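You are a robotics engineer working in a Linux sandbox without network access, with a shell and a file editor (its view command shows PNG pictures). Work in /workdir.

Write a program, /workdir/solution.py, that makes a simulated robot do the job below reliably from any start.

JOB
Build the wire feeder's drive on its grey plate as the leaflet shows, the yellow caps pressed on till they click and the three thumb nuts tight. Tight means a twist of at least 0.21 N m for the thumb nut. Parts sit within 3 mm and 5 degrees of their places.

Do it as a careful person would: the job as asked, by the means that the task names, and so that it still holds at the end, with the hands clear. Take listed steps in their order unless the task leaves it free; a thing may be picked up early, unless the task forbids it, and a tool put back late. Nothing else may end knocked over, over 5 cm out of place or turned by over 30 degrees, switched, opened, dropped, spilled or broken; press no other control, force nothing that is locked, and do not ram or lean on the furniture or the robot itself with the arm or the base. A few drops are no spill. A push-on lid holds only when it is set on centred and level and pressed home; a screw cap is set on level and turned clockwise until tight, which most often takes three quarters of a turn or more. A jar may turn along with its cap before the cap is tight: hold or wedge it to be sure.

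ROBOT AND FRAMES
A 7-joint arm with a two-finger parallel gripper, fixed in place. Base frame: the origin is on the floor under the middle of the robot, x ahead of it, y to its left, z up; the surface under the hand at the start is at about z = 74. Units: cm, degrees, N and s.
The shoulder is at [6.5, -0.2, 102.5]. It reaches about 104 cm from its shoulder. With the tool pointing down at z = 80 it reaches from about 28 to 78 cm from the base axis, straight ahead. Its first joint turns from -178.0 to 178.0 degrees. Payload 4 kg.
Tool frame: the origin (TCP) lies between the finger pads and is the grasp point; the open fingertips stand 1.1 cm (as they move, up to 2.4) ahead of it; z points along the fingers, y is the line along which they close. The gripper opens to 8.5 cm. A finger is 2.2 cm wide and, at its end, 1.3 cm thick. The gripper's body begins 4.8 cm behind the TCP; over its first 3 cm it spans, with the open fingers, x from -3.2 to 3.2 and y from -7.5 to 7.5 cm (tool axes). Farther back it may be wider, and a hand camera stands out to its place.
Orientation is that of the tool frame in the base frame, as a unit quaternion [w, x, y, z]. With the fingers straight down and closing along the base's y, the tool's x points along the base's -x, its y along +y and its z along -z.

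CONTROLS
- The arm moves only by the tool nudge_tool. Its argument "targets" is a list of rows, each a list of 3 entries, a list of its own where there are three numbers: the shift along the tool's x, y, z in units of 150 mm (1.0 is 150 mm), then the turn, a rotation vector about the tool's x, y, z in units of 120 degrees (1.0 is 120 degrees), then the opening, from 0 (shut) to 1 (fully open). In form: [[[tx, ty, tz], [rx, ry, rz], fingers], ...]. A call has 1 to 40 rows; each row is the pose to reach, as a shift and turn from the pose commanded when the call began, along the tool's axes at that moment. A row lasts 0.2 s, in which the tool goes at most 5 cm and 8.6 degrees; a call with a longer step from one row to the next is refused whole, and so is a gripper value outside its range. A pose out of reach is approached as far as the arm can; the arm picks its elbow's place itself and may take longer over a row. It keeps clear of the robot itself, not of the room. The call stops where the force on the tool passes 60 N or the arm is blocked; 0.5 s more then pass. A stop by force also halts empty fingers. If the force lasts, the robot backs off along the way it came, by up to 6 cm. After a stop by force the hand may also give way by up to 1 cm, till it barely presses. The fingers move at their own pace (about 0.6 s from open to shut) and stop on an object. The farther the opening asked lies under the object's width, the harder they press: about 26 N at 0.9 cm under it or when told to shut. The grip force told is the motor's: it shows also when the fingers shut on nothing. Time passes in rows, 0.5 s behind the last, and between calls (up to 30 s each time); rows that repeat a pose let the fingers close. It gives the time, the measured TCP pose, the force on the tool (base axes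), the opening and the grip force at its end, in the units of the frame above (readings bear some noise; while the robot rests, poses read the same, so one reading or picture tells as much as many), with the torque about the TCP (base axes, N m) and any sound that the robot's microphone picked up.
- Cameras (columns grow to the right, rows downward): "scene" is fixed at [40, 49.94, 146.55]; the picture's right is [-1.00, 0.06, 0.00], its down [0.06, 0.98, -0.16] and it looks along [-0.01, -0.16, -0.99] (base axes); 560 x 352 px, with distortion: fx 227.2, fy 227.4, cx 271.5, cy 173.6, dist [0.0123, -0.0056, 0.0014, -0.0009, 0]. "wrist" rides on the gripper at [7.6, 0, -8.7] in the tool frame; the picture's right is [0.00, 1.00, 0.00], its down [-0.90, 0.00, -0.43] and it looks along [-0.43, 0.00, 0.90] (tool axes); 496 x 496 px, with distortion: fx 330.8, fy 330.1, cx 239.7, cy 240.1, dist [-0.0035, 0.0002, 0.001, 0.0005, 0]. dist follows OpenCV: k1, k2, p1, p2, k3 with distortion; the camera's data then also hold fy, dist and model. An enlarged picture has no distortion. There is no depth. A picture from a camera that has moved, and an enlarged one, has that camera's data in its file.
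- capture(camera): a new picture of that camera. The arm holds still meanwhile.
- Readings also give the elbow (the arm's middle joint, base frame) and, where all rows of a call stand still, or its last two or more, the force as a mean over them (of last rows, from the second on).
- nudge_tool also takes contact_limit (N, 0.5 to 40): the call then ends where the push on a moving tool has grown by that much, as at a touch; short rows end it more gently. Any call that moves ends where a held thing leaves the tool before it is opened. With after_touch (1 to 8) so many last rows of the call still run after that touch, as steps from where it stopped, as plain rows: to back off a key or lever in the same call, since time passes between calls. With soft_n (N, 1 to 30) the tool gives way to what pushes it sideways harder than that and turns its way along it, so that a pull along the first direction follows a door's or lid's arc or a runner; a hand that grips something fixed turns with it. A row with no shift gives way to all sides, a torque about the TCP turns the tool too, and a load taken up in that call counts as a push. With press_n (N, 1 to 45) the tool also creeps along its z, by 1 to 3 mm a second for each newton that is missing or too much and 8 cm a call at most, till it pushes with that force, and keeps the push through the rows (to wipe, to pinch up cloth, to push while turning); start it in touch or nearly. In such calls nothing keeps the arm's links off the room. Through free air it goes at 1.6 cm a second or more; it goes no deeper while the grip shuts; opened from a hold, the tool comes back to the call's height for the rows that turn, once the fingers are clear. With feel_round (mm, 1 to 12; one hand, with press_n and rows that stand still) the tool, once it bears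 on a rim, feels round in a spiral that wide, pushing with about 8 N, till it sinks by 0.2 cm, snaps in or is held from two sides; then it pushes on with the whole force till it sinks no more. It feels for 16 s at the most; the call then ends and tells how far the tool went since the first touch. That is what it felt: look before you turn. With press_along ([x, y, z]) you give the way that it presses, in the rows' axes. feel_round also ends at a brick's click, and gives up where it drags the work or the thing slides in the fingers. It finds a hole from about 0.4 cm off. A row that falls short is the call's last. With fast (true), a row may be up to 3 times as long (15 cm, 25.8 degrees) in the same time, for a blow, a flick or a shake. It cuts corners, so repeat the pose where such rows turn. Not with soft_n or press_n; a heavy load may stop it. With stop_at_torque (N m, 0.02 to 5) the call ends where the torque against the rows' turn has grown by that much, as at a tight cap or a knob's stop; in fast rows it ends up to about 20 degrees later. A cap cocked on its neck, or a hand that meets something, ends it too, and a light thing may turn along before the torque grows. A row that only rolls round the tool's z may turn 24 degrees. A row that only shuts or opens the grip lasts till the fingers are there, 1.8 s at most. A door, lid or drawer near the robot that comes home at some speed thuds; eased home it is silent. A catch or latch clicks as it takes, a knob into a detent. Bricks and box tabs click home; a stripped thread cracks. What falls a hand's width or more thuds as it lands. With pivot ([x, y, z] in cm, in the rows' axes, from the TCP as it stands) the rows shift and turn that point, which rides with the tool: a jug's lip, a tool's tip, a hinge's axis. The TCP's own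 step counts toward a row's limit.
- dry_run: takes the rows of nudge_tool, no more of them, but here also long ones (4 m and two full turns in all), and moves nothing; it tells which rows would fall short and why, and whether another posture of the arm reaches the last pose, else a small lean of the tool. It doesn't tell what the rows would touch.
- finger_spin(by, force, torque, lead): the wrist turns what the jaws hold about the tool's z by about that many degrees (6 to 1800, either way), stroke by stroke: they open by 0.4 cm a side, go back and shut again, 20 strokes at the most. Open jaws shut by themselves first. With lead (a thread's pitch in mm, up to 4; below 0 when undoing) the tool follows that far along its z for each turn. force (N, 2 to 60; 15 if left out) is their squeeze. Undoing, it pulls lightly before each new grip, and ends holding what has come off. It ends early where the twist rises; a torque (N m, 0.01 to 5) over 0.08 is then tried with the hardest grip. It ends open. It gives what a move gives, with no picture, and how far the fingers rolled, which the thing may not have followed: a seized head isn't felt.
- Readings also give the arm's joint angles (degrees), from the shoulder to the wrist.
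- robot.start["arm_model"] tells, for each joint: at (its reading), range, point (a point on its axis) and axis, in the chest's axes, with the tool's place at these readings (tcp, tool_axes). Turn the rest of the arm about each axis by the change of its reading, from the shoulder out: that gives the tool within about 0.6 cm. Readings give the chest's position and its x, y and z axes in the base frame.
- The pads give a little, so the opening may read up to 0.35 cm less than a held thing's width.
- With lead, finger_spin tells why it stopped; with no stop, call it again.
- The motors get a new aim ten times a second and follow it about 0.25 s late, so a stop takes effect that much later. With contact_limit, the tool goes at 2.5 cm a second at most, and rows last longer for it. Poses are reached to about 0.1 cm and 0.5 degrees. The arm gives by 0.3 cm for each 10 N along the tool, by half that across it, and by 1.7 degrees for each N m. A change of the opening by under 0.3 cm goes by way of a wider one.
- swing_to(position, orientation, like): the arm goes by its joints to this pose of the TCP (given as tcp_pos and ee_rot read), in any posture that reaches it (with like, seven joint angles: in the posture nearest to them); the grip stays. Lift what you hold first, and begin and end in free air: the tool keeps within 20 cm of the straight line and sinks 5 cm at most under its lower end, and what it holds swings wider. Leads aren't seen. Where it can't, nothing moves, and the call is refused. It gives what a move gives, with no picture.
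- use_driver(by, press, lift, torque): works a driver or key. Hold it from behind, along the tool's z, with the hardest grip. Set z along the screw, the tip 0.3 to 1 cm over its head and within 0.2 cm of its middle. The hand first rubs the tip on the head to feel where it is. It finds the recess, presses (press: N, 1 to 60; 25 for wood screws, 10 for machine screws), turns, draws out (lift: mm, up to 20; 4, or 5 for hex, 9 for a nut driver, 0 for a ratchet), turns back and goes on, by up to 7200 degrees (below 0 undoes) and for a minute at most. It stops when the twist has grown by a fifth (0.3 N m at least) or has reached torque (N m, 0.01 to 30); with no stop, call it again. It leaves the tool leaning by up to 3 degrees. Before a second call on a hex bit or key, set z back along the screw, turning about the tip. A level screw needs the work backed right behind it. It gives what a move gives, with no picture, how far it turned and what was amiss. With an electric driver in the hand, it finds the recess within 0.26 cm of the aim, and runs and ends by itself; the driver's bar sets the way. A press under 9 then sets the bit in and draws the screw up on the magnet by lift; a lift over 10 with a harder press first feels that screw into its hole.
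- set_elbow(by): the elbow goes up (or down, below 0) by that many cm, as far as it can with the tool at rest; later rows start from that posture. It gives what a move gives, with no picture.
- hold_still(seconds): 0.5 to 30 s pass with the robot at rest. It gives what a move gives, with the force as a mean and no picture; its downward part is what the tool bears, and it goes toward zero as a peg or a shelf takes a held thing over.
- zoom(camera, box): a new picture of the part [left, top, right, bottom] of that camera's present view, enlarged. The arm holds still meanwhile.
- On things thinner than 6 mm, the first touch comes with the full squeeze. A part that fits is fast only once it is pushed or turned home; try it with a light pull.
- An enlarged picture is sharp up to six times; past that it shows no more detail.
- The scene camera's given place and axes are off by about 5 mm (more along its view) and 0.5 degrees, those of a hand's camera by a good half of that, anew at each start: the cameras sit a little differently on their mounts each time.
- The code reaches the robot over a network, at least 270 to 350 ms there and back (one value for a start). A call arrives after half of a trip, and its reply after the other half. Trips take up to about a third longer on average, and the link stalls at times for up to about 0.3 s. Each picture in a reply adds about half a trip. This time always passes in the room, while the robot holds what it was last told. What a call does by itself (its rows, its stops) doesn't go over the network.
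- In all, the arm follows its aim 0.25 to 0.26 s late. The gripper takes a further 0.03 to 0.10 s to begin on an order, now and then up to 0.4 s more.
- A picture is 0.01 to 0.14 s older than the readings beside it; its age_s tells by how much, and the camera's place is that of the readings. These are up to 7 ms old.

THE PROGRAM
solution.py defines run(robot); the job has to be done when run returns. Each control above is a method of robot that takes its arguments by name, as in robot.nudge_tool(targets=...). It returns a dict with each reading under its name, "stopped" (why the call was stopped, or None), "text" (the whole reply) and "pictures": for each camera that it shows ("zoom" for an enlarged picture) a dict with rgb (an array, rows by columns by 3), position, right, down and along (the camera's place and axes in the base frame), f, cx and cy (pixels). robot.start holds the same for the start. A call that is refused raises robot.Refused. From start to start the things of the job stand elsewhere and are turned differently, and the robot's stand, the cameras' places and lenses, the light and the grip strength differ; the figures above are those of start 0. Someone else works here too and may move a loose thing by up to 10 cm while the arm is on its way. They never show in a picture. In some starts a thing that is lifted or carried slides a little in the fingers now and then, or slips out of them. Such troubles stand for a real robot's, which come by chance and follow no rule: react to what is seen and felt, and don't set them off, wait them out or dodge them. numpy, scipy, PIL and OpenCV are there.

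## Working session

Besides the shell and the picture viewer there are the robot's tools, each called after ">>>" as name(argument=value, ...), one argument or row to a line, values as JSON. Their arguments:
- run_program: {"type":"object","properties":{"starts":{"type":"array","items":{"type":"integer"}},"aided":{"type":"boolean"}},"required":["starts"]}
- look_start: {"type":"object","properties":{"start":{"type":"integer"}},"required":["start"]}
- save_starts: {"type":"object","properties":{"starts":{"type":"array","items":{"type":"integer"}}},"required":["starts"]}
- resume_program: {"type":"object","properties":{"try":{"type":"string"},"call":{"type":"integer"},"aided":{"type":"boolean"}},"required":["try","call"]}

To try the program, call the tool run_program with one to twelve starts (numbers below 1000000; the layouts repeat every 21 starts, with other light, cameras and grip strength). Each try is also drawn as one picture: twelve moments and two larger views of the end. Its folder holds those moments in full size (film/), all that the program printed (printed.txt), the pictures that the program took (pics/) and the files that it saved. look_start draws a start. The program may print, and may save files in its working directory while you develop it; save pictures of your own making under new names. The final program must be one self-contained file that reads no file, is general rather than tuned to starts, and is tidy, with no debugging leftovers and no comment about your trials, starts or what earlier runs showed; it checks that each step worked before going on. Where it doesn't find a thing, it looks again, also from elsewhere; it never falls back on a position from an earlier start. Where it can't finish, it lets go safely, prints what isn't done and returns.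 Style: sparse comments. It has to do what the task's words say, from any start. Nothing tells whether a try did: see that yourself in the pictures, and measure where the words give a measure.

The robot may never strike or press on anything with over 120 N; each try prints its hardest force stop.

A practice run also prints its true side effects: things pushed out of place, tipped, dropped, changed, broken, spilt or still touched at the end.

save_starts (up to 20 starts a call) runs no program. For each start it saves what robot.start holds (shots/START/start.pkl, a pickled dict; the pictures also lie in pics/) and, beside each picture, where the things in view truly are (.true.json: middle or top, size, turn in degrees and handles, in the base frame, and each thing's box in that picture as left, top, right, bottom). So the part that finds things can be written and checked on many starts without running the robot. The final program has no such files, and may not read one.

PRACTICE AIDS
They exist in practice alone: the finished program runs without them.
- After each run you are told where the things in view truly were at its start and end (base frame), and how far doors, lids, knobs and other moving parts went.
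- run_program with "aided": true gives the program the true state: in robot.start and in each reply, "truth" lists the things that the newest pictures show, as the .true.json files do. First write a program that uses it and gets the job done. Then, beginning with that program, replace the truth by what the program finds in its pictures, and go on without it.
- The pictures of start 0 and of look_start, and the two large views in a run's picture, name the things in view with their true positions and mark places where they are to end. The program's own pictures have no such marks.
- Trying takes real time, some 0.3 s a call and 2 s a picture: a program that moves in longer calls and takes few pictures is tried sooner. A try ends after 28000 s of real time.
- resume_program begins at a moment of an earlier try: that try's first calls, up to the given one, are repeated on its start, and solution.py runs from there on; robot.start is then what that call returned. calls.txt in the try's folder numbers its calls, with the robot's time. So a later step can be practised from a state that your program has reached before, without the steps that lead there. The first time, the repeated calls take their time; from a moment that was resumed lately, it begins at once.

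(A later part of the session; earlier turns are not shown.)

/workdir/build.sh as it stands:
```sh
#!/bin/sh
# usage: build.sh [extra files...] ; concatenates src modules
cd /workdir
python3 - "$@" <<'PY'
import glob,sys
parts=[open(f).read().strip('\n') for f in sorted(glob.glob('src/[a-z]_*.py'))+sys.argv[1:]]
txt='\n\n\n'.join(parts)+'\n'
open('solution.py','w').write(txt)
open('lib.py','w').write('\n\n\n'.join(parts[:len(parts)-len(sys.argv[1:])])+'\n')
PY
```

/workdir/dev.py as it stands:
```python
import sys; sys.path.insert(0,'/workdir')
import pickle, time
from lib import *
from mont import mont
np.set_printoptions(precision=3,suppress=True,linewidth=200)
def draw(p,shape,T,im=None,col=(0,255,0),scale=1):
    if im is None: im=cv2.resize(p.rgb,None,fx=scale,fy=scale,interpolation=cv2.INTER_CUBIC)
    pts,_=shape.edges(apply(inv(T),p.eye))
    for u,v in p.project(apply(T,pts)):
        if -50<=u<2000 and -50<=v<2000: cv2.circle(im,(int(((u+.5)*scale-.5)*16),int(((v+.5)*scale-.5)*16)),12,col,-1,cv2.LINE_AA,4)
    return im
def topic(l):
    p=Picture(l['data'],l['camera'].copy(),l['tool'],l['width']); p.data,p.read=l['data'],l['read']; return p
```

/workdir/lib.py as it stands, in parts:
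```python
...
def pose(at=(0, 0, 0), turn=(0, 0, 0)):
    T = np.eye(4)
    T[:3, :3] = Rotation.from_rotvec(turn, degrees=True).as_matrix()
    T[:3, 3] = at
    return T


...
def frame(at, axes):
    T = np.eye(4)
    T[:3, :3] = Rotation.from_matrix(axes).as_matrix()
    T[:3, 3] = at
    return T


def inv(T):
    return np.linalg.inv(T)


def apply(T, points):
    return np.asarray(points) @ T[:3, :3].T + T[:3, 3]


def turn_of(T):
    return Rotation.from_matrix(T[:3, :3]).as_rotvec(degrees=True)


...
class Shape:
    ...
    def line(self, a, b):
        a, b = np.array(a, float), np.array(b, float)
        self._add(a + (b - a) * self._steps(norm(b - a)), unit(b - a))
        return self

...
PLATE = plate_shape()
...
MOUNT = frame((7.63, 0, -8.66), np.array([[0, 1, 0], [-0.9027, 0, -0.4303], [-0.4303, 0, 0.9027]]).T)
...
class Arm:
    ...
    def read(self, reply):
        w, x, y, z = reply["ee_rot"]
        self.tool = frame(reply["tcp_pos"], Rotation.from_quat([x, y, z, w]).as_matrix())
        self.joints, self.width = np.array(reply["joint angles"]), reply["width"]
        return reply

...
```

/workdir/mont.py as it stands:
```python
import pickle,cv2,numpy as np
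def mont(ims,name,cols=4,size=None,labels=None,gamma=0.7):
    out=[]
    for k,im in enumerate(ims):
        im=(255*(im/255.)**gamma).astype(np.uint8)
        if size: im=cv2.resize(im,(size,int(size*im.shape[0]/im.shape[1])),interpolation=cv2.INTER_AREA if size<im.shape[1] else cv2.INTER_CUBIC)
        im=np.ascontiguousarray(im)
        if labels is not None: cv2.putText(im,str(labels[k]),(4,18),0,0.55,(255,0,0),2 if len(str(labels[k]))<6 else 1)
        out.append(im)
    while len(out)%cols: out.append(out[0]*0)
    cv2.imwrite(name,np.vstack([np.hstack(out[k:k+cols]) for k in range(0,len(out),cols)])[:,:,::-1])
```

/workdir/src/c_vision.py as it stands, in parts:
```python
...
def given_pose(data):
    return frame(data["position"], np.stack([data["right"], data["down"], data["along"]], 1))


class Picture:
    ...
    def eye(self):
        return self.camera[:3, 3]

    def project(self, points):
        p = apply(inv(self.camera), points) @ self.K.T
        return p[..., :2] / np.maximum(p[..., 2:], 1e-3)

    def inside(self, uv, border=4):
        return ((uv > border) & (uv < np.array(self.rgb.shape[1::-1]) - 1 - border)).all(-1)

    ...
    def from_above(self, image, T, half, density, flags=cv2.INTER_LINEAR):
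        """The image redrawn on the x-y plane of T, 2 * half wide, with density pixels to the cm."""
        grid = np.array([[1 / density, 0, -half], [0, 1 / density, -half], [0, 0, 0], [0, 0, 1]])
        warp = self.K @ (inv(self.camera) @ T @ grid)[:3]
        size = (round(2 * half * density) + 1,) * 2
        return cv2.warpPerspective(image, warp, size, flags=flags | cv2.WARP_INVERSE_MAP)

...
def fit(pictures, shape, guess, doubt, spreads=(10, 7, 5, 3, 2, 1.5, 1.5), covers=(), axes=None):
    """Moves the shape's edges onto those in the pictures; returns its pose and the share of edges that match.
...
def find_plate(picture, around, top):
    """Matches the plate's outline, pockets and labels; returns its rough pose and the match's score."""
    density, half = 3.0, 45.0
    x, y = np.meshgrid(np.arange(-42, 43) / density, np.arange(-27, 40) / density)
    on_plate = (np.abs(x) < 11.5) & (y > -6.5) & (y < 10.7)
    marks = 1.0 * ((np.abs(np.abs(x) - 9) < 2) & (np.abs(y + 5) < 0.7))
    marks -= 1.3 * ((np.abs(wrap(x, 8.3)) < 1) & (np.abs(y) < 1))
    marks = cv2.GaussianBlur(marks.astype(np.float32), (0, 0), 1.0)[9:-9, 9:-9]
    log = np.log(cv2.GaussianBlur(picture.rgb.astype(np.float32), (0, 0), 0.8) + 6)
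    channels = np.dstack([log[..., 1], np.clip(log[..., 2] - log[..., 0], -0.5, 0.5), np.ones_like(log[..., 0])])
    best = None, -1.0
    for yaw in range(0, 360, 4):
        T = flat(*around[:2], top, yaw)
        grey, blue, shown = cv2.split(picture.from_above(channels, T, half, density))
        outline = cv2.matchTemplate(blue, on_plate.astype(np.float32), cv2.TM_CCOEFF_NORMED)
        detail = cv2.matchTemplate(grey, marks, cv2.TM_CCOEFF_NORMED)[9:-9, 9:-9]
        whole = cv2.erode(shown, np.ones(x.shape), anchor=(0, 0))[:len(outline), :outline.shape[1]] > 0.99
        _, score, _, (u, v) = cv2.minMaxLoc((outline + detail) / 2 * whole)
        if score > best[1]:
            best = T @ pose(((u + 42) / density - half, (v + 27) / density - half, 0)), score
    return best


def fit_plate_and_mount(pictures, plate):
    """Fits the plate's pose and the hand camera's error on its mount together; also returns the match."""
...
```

View /workdir/tmp/a.png

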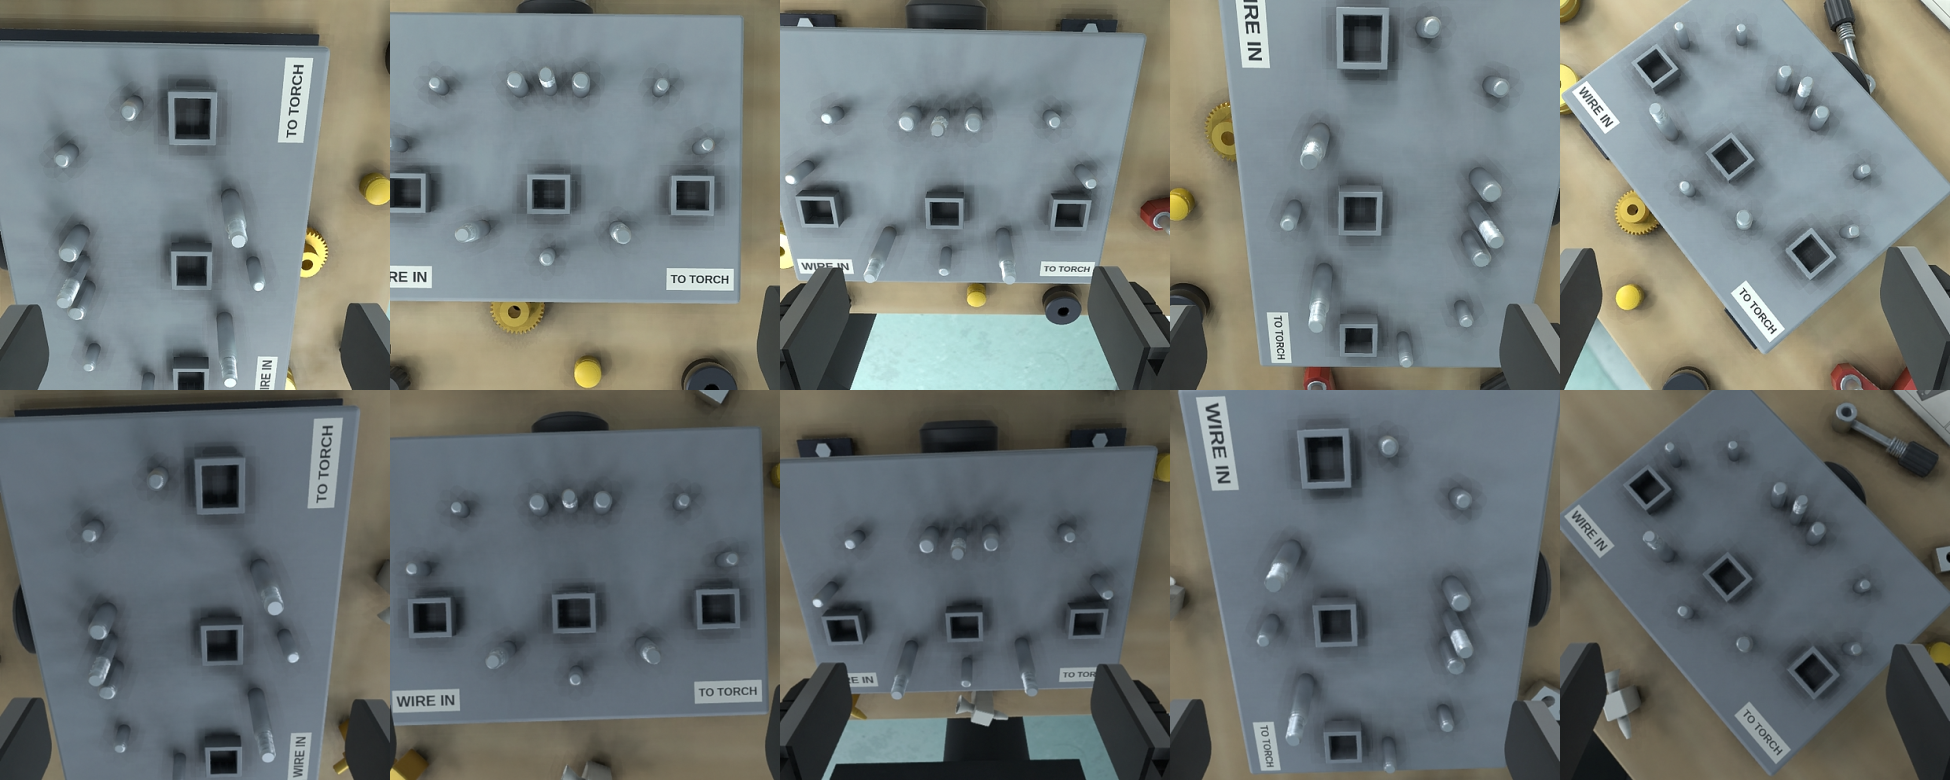

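```bash
cd /workdir && sed -i 's/for yaw in range(0, 360, 4):/for yaw in range(0, 360, 2):/' src/c_vision.py && ./build.sh && cat > tmp/t2.py <<'E'
exec(open('/workdir/dev.py').read())
ims=[];out={}
for s in (2,3,6,8,12,15):
    d=pickle.load(open(f'runs/009_start{s}/log.pkl','rb'))
    pics=[topic(l) for l in d['log'] if l['tag']=='plate']
    p=[topic(l) for l in d['log'] if l['tag']=='survey'][3]
    t=time.time()
    T,score=find_plate(p,d['plate'][:3,3],81)
    T2,m=fit([p],PLATE,T,(1,1,0.5,0.01,0.01,3),spreads=(4,3,2,1.5))
    print(s,T[:3,3],turn_of(T),score,T2[:3,3],turn_of(T2),m,time.time()-t)
    pairs = [(given_pose(l['data']), l['read'] @ MOUNT) for l in d['log'] if l['tag']!='part']
    bias = np.mean([np.r_[(a - b)[:3, 3], turn_of(a @ inv(b))] for a, b in pairs], axis=0)
    for p in pics:
        c=given_pose(p.data); p.camera=frame(c[:3,3]-bias[:3],inv(pose(turn=bias[3:]))[:3,:3]@c[:3,:3])
    P,E,m=fit_plate_and_mount(pics,T2)
    out[s]=(P,E,bias)
    print('   ',P[:3,3],turn_of(P),E[:3,3],turn_of(E),m,bias)
    if s in (3,8): ims+=[draw(p,PLATE,P) for p in pics]
mont(ims,'tmp/a.png',cols=5,size=390,gamma=0.9)
pickle.dump(out,open('tmp/cal.pkl','wb'))
E
python3 tmp/t2.py; grep -h -i -A3 "plate" shots/2/pics/*scene*.true.json | head -30; python3 -c "
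import json,glob
for s in (2,3,6,8,12,15):
    j=json.load(open(glob.glob(f'/workdir/shots/{s}/pics/*scene*.true.json')[0]))
    j=j if isinstance(j,list) else j.get('things',j)
    print([t for t in j if 'plate' in t['name'] or 'feeder' in t['name']])
"
```

```text
2 [42.204 37.261 81.   ] [  0.   0. -46.] 0.7237933874130249 [42.13  37.362 81.038] [  0.     -0.001 -45.138] 0.892997682094574 1.4933106899261475
    [42.208 37.251 81.043] [  0.014  -0.006 -45.338] [-0.018  0.048  0.079] [ 0.113 -0.244  0.437] 0.8663032054901123 [-0.06   0.06  -0.1    0.116  0.02   0.011]
3 [52.551 12.401 81.   ] [  0.   0. -44.] 0.7623354196548462 [52.533 12.624 81.075] [  0.     -0.    -44.456] 0.9080311059951782 1.5652430057525635
    [52.824 12.507 81.059] [  0.013  -0.004 -45.043] [ 0.191 -0.024 -0.107] [-0.165  0.302  0.238] 0.9199367165565491 [ 0.016  0.066 -0.07   0.057  0.024  0.056]
6 [38.868 41.085 81.   ] [  0.   0. -46.] 0.769123911857605 [38.697 40.892 80.532] [  0.002  -0.001 -44.904] 0.8851453065872192 1.455939769744873
    [38.66  40.799 81.052] [  0.022   0.001 -44.927] [-0.18  -0.061 -0.099] [0.12  0.056 0.153] 0.8933790326118469 [ 0.088  0.028 -0.075  0.013 -0.008  0.053]
8 [46.168  1.634 81.   ] [ -0.  -0. -90.] 0.7665992975234985 [46.196  1.551 81.434] [  0.     -0.003 -90.237] 0.8900086283683777 1.4288790225982666
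    [46.187  1.506 81.089] [  0.02   -0.01  -89.754] [ 0.016 -0.1   -0.088] [ 0.001  0.167 -0.48 ] 0.8824820518493652 [ 0.012  0.081 -0.076 -0.048 -0.022 -0.034]
12 [45.739 33.729 81.   ] [  0.   0. -46.] 0.7518499493598938 [45.691 33.805 81.064] [  0.     -0.001 -45.071] 0.8802369236946106 1.4714581966400146
    [45.747 33.733 81.085] [  0.015  -0.004 -45.259] [ 0.048 -0.113 -0.065] [ 0.157 -0.261  0.675] 0.8508704900741577 [ 0.075 -0.018 -0.077 -0.021 -0.079  0.061]
15 [46.193 11.54  81.   ] [ -0.  -0. -90.] 0.7408297061920166 [46.209 11.649 81.051] [  0.     -0.001 -90.223] 0.8918439149856567 1.462599277496338
    [46.195 11.524 81.07 ] [  0.01   -0.01  -90.329] [-0.245 -0.128 -0.675] [-0.098 -0.288  0.325] 0.8872650265693665 [ 0.063 -0.008 -0.064 -0.019 -0.019  0.046]
[]
[]
[]
[]
[]
[]
```

View /workdir/tmp/a.png

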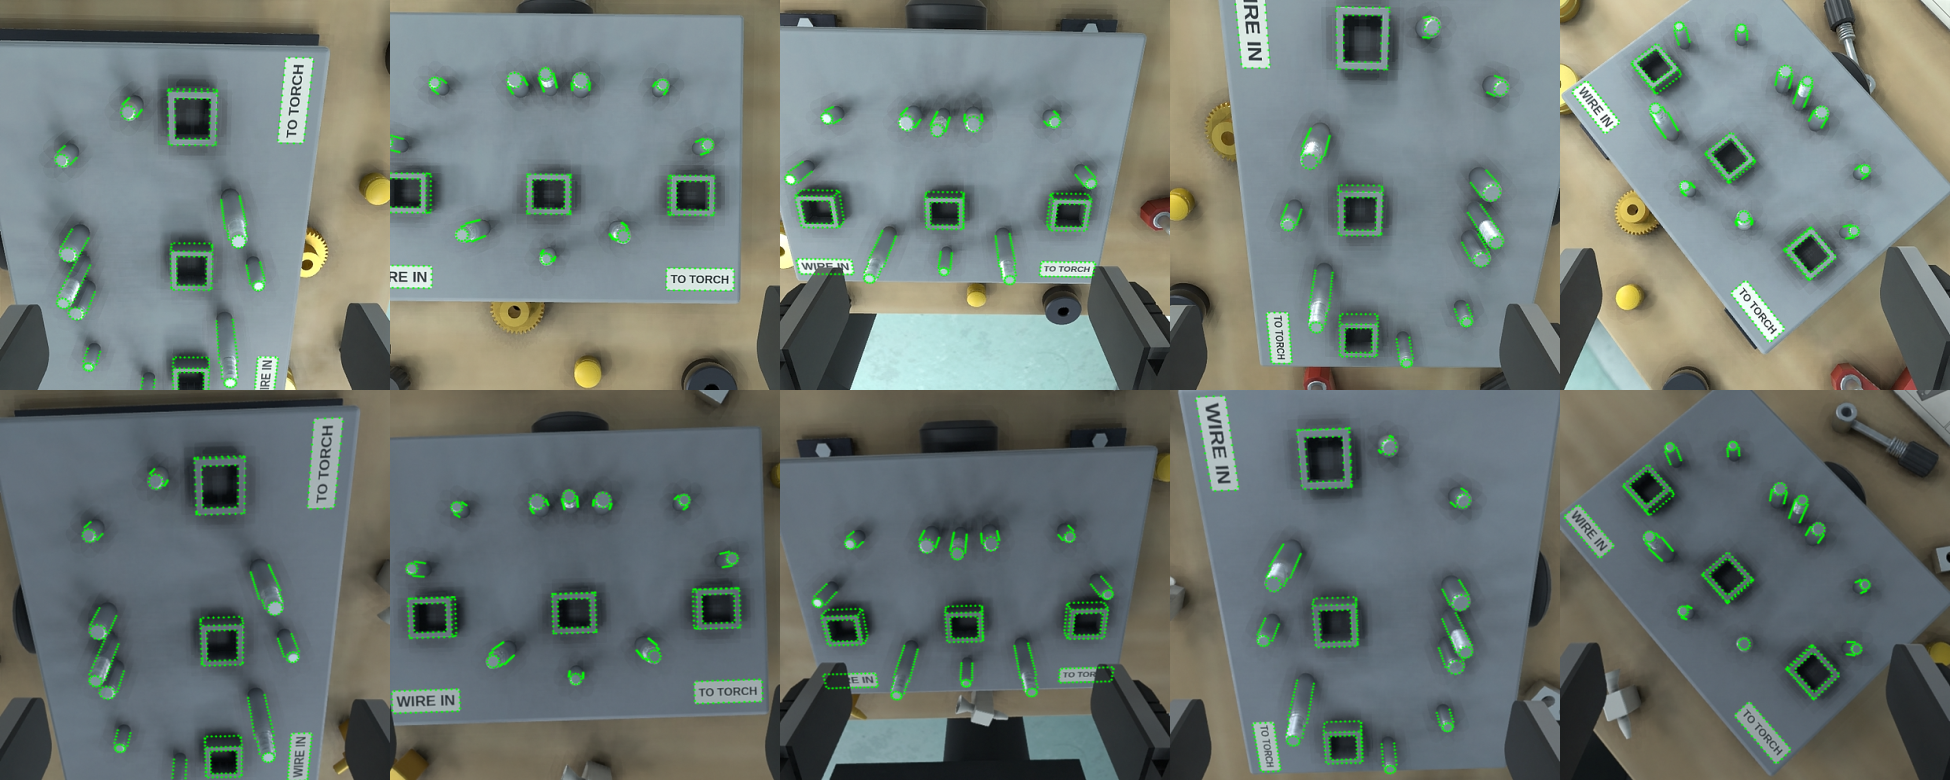

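```bash
cd /workdir && cat > tmp/t3.py <<'E'
exec(open('/workdir/dev.py').read())
cal=pickle.load(open('tmp/cal.pkl','rb'))
for s in (2,3,6,8,12,15):
    d=pickle.load(open(f'runs/009_start{s}/log.pkl','rb'))
    P0,E,bias=cal[s]
    for name,sel in (('plate',lambda i,l:l['tag']=='plate'),('+survey',lambda i,l:l['tag']!='part'),('nofing',lambda i,l:l['tag']!='part' and i!=2)):
        pics=[topic(l) for i,l in enumerate(d['log']) if sel(i,l)]
        for p in pics:
            c=given_pose(p.data); p.camera=frame(c[:3,3]-bias[:3],inv(pose(turn=bias[3:]))[:3,:3]@c[:3,:3])
        P,E,m=fit_plate_and_mount(pics,P0)
        print(s,name,P[:3,3],turn_of(P),E[:3,3],turn_of(E),round(m,3))
    for p in pics:
        T,m=fit([p],PLATE,P,(1,1,1,0.001,0.001,2),spreads=(2,1.5,1.2)); D=inv(P)@T
        if m>0: print('      ',D[:3,3],turn_of(D)[2].round(3),round(m,2),p.data['age_s'],p.K[0,0])
E
python3 tmp/t3.py
```

```text
2 plate [42.208 37.251 81.043] [  0.027  -0.011 -45.331] [-0.019  0.049  0.078] [ 0.115 -0.242  0.43 ] 0.866
2 +survey [42.215 37.249 81.044] [  0.028  -0.016 -45.017] [-0.074  0.053  0.068] [ 0.123 -0.113  0.126] 0.809
2 nofing [42.217 37.247 81.048] [  0.026  -0.016 -45.015] [-0.077  0.057  0.067] [ 0.129 -0.106  0.126] 0.805
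       [0.004 0.004 0.031] 0.009 0.9 0.036 543.9
       [ 0.024 -0.002 -0.004] 0.009 0.89 0.018 687.5
       [-0.004 -0.003 -0.006] -0.019 0.81 0.034 546.1
       [0.005 0.001 0.023] 0.017 0.9 0.023 519.3
       [ 1.223 -0.511 -1.261] -1.593 0.16 0.031 328.8
       [-0.093  0.027  0.038] 0.057 0.89 0.042 328.8
       [-0.022 -0.007 -0.042] 0.037 0.86 0.031 328.8
       [-0.039  0.019 -0.003] 0.076 0.89 0.042 328.8
       [0.34  0.185 0.233] -1.039 0.95 0.033 328.8
       [ 0.106 -0.017 -0.519] -0.452 0.04 0.032 328.8
3 plate [52.824 12.507 81.059] [  0.024  -0.008 -45.042] [ 0.191 -0.024 -0.107] [-0.163  0.302  0.237] 0.919
3 +survey [52.824 12.507 81.056] [  0.024  -0.012 -45.018] [ 0.176 -0.03  -0.11 ] [-0.177  0.339  0.216] 0.86
3 nofing [52.824 12.508 81.056] [  0.019  -0.011 -45.021] [ 0.178 -0.024 -0.109] [-0.165  0.336  0.215] 0.854
       [-0.     0.    -0.001] 0.005 0.91 0.099 544.7
       [ 0.007 -0.005  0.01 ] 0.01 0.94 0.113 685.1
       [-0.001 -0.001  0.002] -0.001 0.92 0.104 546.1
       [ 0.005 -0.001  0.029] 0.004 0.92 0.092 519.2
       [0.124 0.173 0.068] 1.74 0.23 0.083 328.8
       [-0.006  0.045 -0.044] 0.087 0.98 0.089 328.8
       [-0.007 -0.003 -0.023] 0.037 0.91 0.113 328.8
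       [-0.024  0.028  0.032] 0.033 0.91 0.095 328.8
       [ 0.06  -0.044  0.067] 0.255 0.93 0.088 328.8
       [-0.5   -0.367 -0.571] 0.355 0.12 0.116 328.8
6 plate [38.66  40.799 81.051] [  0.04    0.004 -44.923] [-0.18  -0.062 -0.098] [0.119 0.054 0.148] 0.893
6 +survey [38.66  40.802 81.035] [  0.038   0.001 -45.032] [-0.178 -0.105 -0.081] [0.031 0.054 0.264] 0.839
6 nofing [38.661 40.798 81.05 ] [  0.035   0.001 -45.034] [-0.188 -0.101 -0.093] [0.034 0.074 0.268] 0.835
       [0.014 0.    0.021] 0.022 0.88 0.033 546.2
       [-0.008 -0.012  0.014] 0.002 0.93 0.024 688.2
       [ 0.006 -0.001 -0.015] 0.006 0.92 0.033 545.8
       [-0.     0.015 -0.001] -0.017 0.9 0.027 518.3
       [ 0.364 -0.165 -0.501] -0.638 0.19 0.03 328.8
       [-0.054 -0.021  0.108] -0.132 0.95 0.035 328.8
       [-0.013  0.007 -0.015] 0.017 0.92 0.039 328.8
       [-0.012  0.035  0.042] -0.005 0.89 0.053 328.8
       [0.163 0.132 0.014] -0.725 1.0 0.044 328.8
       [-0.206  0.586 -0.349] -3.063 0.12 0.038 328.8
8 plate [46.187  1.506 81.088] [  0.038  -0.017 -89.746] [ 0.016 -0.099 -0.088] [ 0.002  0.166 -0.489] 0.883
8 +survey [46.19   1.513 81.071] [  0.034  -0.018 -89.965] [ 0.032 -0.149 -0.069] [-0.103  0.132 -0.267] 0.835
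8 nofing [46.191  1.519 81.069] [  0.033  -0.013 -89.977] [ 0.049 -0.15  -0.068] [-0.1    0.099 -0.27 ] 0.832
       [ 0.014 -0.     0.014] 0.02 0.88 0.04 545.9
       [-0.008 -0.017 -0.002] -0.013 0.93 0.033 686.8
       [ 0.011  0.    -0.022] 0.023 0.88 0.031 545.9
       [-0.001  0.01   0.033] -0.023 0.88 0.048 519.2
       [-0.214  0.044  0.27 ] 0.212 0.22 0.052 328.8
       [ 0.036  0.017 -0.032] -0.147 0.94 0.034 328.8
       [-0.004  0.01  -0.032] 0.065 0.88 0.019 328.8
       [-0.017  0.03   0.021] 0.002 0.89 0.029 328.8
       [0.282 0.135 0.144] -0.882 1.0 0.043 328.8
       [ 0.022  0.074 -0.162] 0.187 0.04 0.019 328.8
12 plate [45.747 33.733 81.085] [  0.028  -0.007 -45.257] [ 0.048 -0.113 -0.065] [ 0.158 -0.261  0.673] 0.853
12 +survey [45.75  33.729 81.072] [  0.027  -0.01  -45.015] [ 0.004 -0.144 -0.054] [ 0.094 -0.158  0.443] 0.803
12 nofing [45.749 33.73  81.072] [  0.023  -0.011 -45.017] [ 0.007 -0.141 -0.055] [ 0.1   -0.165  0.442] 0.801
       [-0.002  0.004  0.002] -0.023 0.86 0.078 543.9
       [ 0.029 -0.01   0.016] 0.044 0.91 0.064 686.8
       [-0.002 -0.005 -0.006] -0.037 0.8 0.072 545.7
       [-0.004  0.008  0.004] 0.012 0.88 0.075 518.5
       [ 0.095 -0.085 -0.272] 0.45 0.17 0.068 328.8
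       [-0.157  0.03   0.117] 0.203 0.88 0.09 328.8
       [-0.025  0.006 -0.001] 0.05 0.89 0.076 328.8
       [-0.024  0.011 -0.009] 0.107 0.88 0.092 328.8
       [0.273 0.161 0.175] -0.91 0.98 0.073 328.8
       [-0.241 -0.079 -0.808] -0.461 0.1 0.097 328.8
15 plate [46.195 11.524 81.07 ] [  0.019  -0.018 -90.324] [-0.245 -0.127 -0.676] [-0.097 -0.288  0.32 ] 0.888
15 +survey [46.198 11.522 81.06 ] [  0.017  -0.023 -90.003] [-0.294 -0.152 -0.663] [-0.148 -0.178  0.01 ] 0.839
15 nofing [46.196 11.522 81.075] [  0.015  -0.023 -90.008] [-0.29  -0.156 -0.674] [-0.157 -0.187  0.009] 0.838
       [-0.004  0.002  0.001] -0.01 0.9 0.043 544.6
       [ 0.017 -0.005  0.003] 0.006 0.95 0.028 686.1
       [-0.004 -0.005 -0.006] -0.023 0.84 0.032 546.2
       [0.002 0.005 0.004] 0.006 0.91 0.034 517.7
       [ 0.26  -0.198 -0.259] -0.714 0.11 0.017 328.8
       [ 0.026  0.008 -0.106] 0.018 0.89 0.027 328.8
       [-0.011  0.002  0.006] 0.024 0.9 0.043 328.8
       [-0.013  0.002 -0.016] 0.066 0.9 0.045 328.8
       [ 0.018 -0.043  0.051] 0.425 0.94 0.019 328.8
       [-0.019 -0.061  0.103] 0.687 0.27 0.015 328.8
```

```bash
cd /workdir
cat >> dev.py <<'E'
def load9(s):
    d=pickle.load(open(f'/workdir/runs/009_start{s}/log.pkl','rb'))
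    P0,E,bias=pickle.load(open('/workdir/tmp/cal.pkl','rb'))[s]
    pics=[]
    for l in d['log']:
        p=topic(l); c=given_pose(p.data); p.camera=frame(c[:3,3]-bias[:3],inv(pose(turn=bias[3:]))[:3,:3]@c[:3,:3]); p.tool=p.camera@inv(MOUNT); p.tag=l['tag']; p.truth=l['truth']; pics.append(p)
    P,E,m=fit_plate_and_mount([p for p in pics if p.tag!='part'],P0)
    for p in pics: p.camera=p.tool@MOUNT@E
    return P,pics
E
cat > tmp/t4.py <<'E'
exec(open('/workdir/dev.py').read())
ims=[]
for s in (3,6,8,12):
    P,pics=load9(s)
    S=[p for p in pics if p.tag=='survey']
    for p in (S[1],S[3],S[5]):
        lg=np.log(cv2.GaussianBlur(p.rgb.astype(np.float32),(0,0),1.0)+4)
        f=np.dstack([lg[...,0]-lg[...,1],lg[...,2]-lg[...,1],lg[...,1]])
        g=np.array([(x,y,-7) for x in range(-50,51,2) for y in range(-12,24,2) if abs(x)>15])
        uv=p.project(apply(P,g)); uv=uv[p.inside(uv)&(uv[:,1]<270)].astype(int)
        v=f[uv[:,1],uv[:,0]]; w=np.median(v,0)
        print(s,w,np.percentile(v-w,[10,90],axis=0).ravel())
        d=f-w
        ims.append(p.rgb); ims.append(np.clip(128+np.dstack([d[...,0]*600,d[...,2]*80,d[...,1]*400]),0,255).astype(np.uint8))
    print([t for p in pics for t in p.truth if t['name']=='leaflet'][:1], P[:3,3])
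mont(ims,'tmp/a.png',cols=6,size=330,gamma=1)
E
python3 tmp/t4.py
```

```text
3 [ 0.074 -0.233  5.149] [-0.021 -0.03  -0.217  0.011  0.032  0.089]
3 [ 0.066 -0.233  4.984] [-0.025 -0.028 -0.247  0.016  0.043  0.162]
3 [ 0.07  -0.242  5.085] [-0.019 -0.018 -0.108  0.012  0.019  0.064]
[] [52.824 12.507 81.056]
6 [ 0.009 -0.193  4.985] [-0.029 -0.02  -0.21   0.014  0.031  0.094]
6 [ 0.003 -0.188  4.729] [-0.033 -0.024 -0.243  0.014  0.058  0.168]
6 [ 0.    -0.186  4.688] [-0.026 -0.017 -0.27   0.016  0.028  0.069]
[] [38.66  40.802 81.035]
8 [ 0.071 -0.212  4.731] [-0.027 -0.019 -0.212  0.014  0.026  0.091]
8 [ 0.065 -0.204  4.695] [-0.02  -0.023 -0.275  0.011  0.02   0.164]
8 [ 0.061 -0.199  4.655] [-0.017 -0.015 -0.166  0.013  0.022  0.08 ]
[] [46.19   1.513 81.071]
12 [ 0.061 -0.219  4.597] [-0.02  -0.02  -0.206  0.014  0.025  0.091]
12 [ 0.054 -0.208  4.603] [-0.022 -0.035 -0.224  0.019  0.034  0.169]
12 [ 0.055 -0.212  4.466] [-0.021 -0.018 -0.104  0.011  0.022  0.08 ]
[] [45.75  33.729 81.072]
```

View /workdir/tmp/a.png

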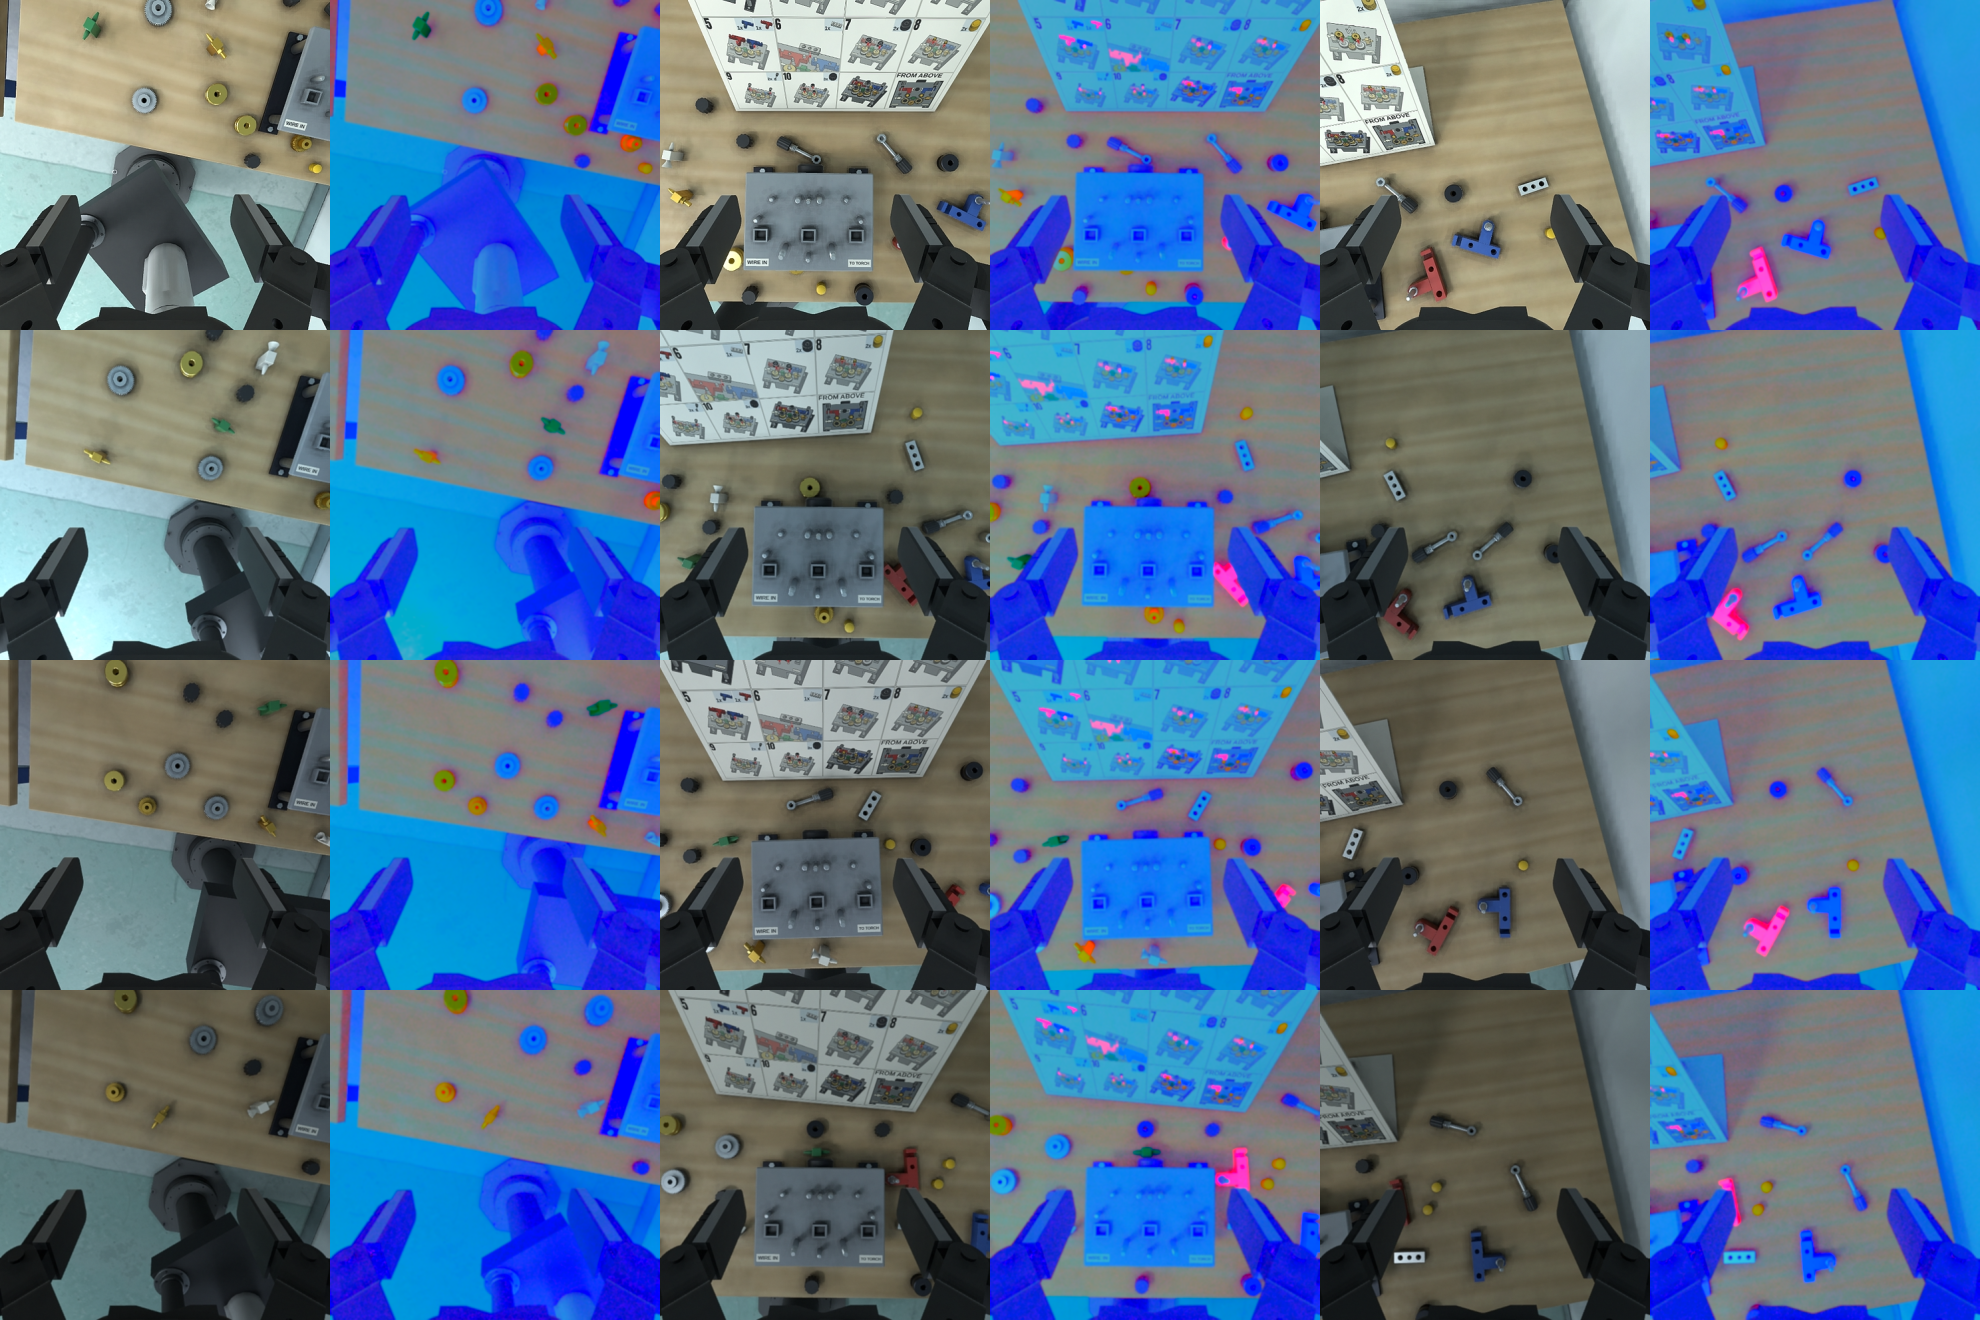

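```bash
cd /workdir && cat > tmp/t5.py <<'E'
exec(open('/workdir/dev.py').read())
ims=[]
P,pics=load9(3)
S=[p for p in pics if p.tag=='survey']
def ortho(p,c,half,den,step):
    im=p.from_above(p.rgb,P@pose(c),half,den)[::-1].copy()
    im=(255*(im/255)**.7).astype(np.uint8)
    for v in range(-100,100,step):
        u=int(round((v-c[0]+half)*den)); w=int(round((half-(v-c[1]))*den))
        cv2.line(im,(u,0),(u,2000),(255,0,0),1) if 0 else None
        cv2.putText(im,str(v),(u,12),0,.35,(255,0,0)); cv2.putText(im,str(v),(0,w),0,.35,(255,0,0))
        for v2 in range(-100,100,step):
            cv2.circle(im,(u,int(round((half-(v2-c[1]))*den))),1,(255,0,0),-1)
    return im
ims=[ortho(S[i],(0,25,-7),40,8,5) for i in (0,3,5)]+[ortho(S[i],(0,2,-7),20,16,2) for i in (1,3,4)]
mont(ims,'tmp/a.png',cols=3,gamma=1)
print([p.eye@P[:3,:3]-P[:3,3]@P[:3,:3] for p in S])
import json,glob
for s in range(20):
    for f in glob.glob(f'/workdir/shots/{s}/pics/*.true.json'):
        j=json.load(open(f)); j=j if isinstance(j,list) else j.get('things',j)
        for t in j:
            if t['name']=='leaflet': print(s,t)
E
python3 tmp/t5.py; grep -rh leaflet runs/*/*.txt | head -5 | cut -c1-300
```

```text
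[array([-34.452,  12.027,  39.271]), array([-33.725,  -6.955,  39.309]), array([  2.572, -12.432,  39.242]), array([ 1.554, 11.492, 39.24 ]), array([33.25 , -7.102, 39.302]), array([33.083, 10.993, 39.262])]
```

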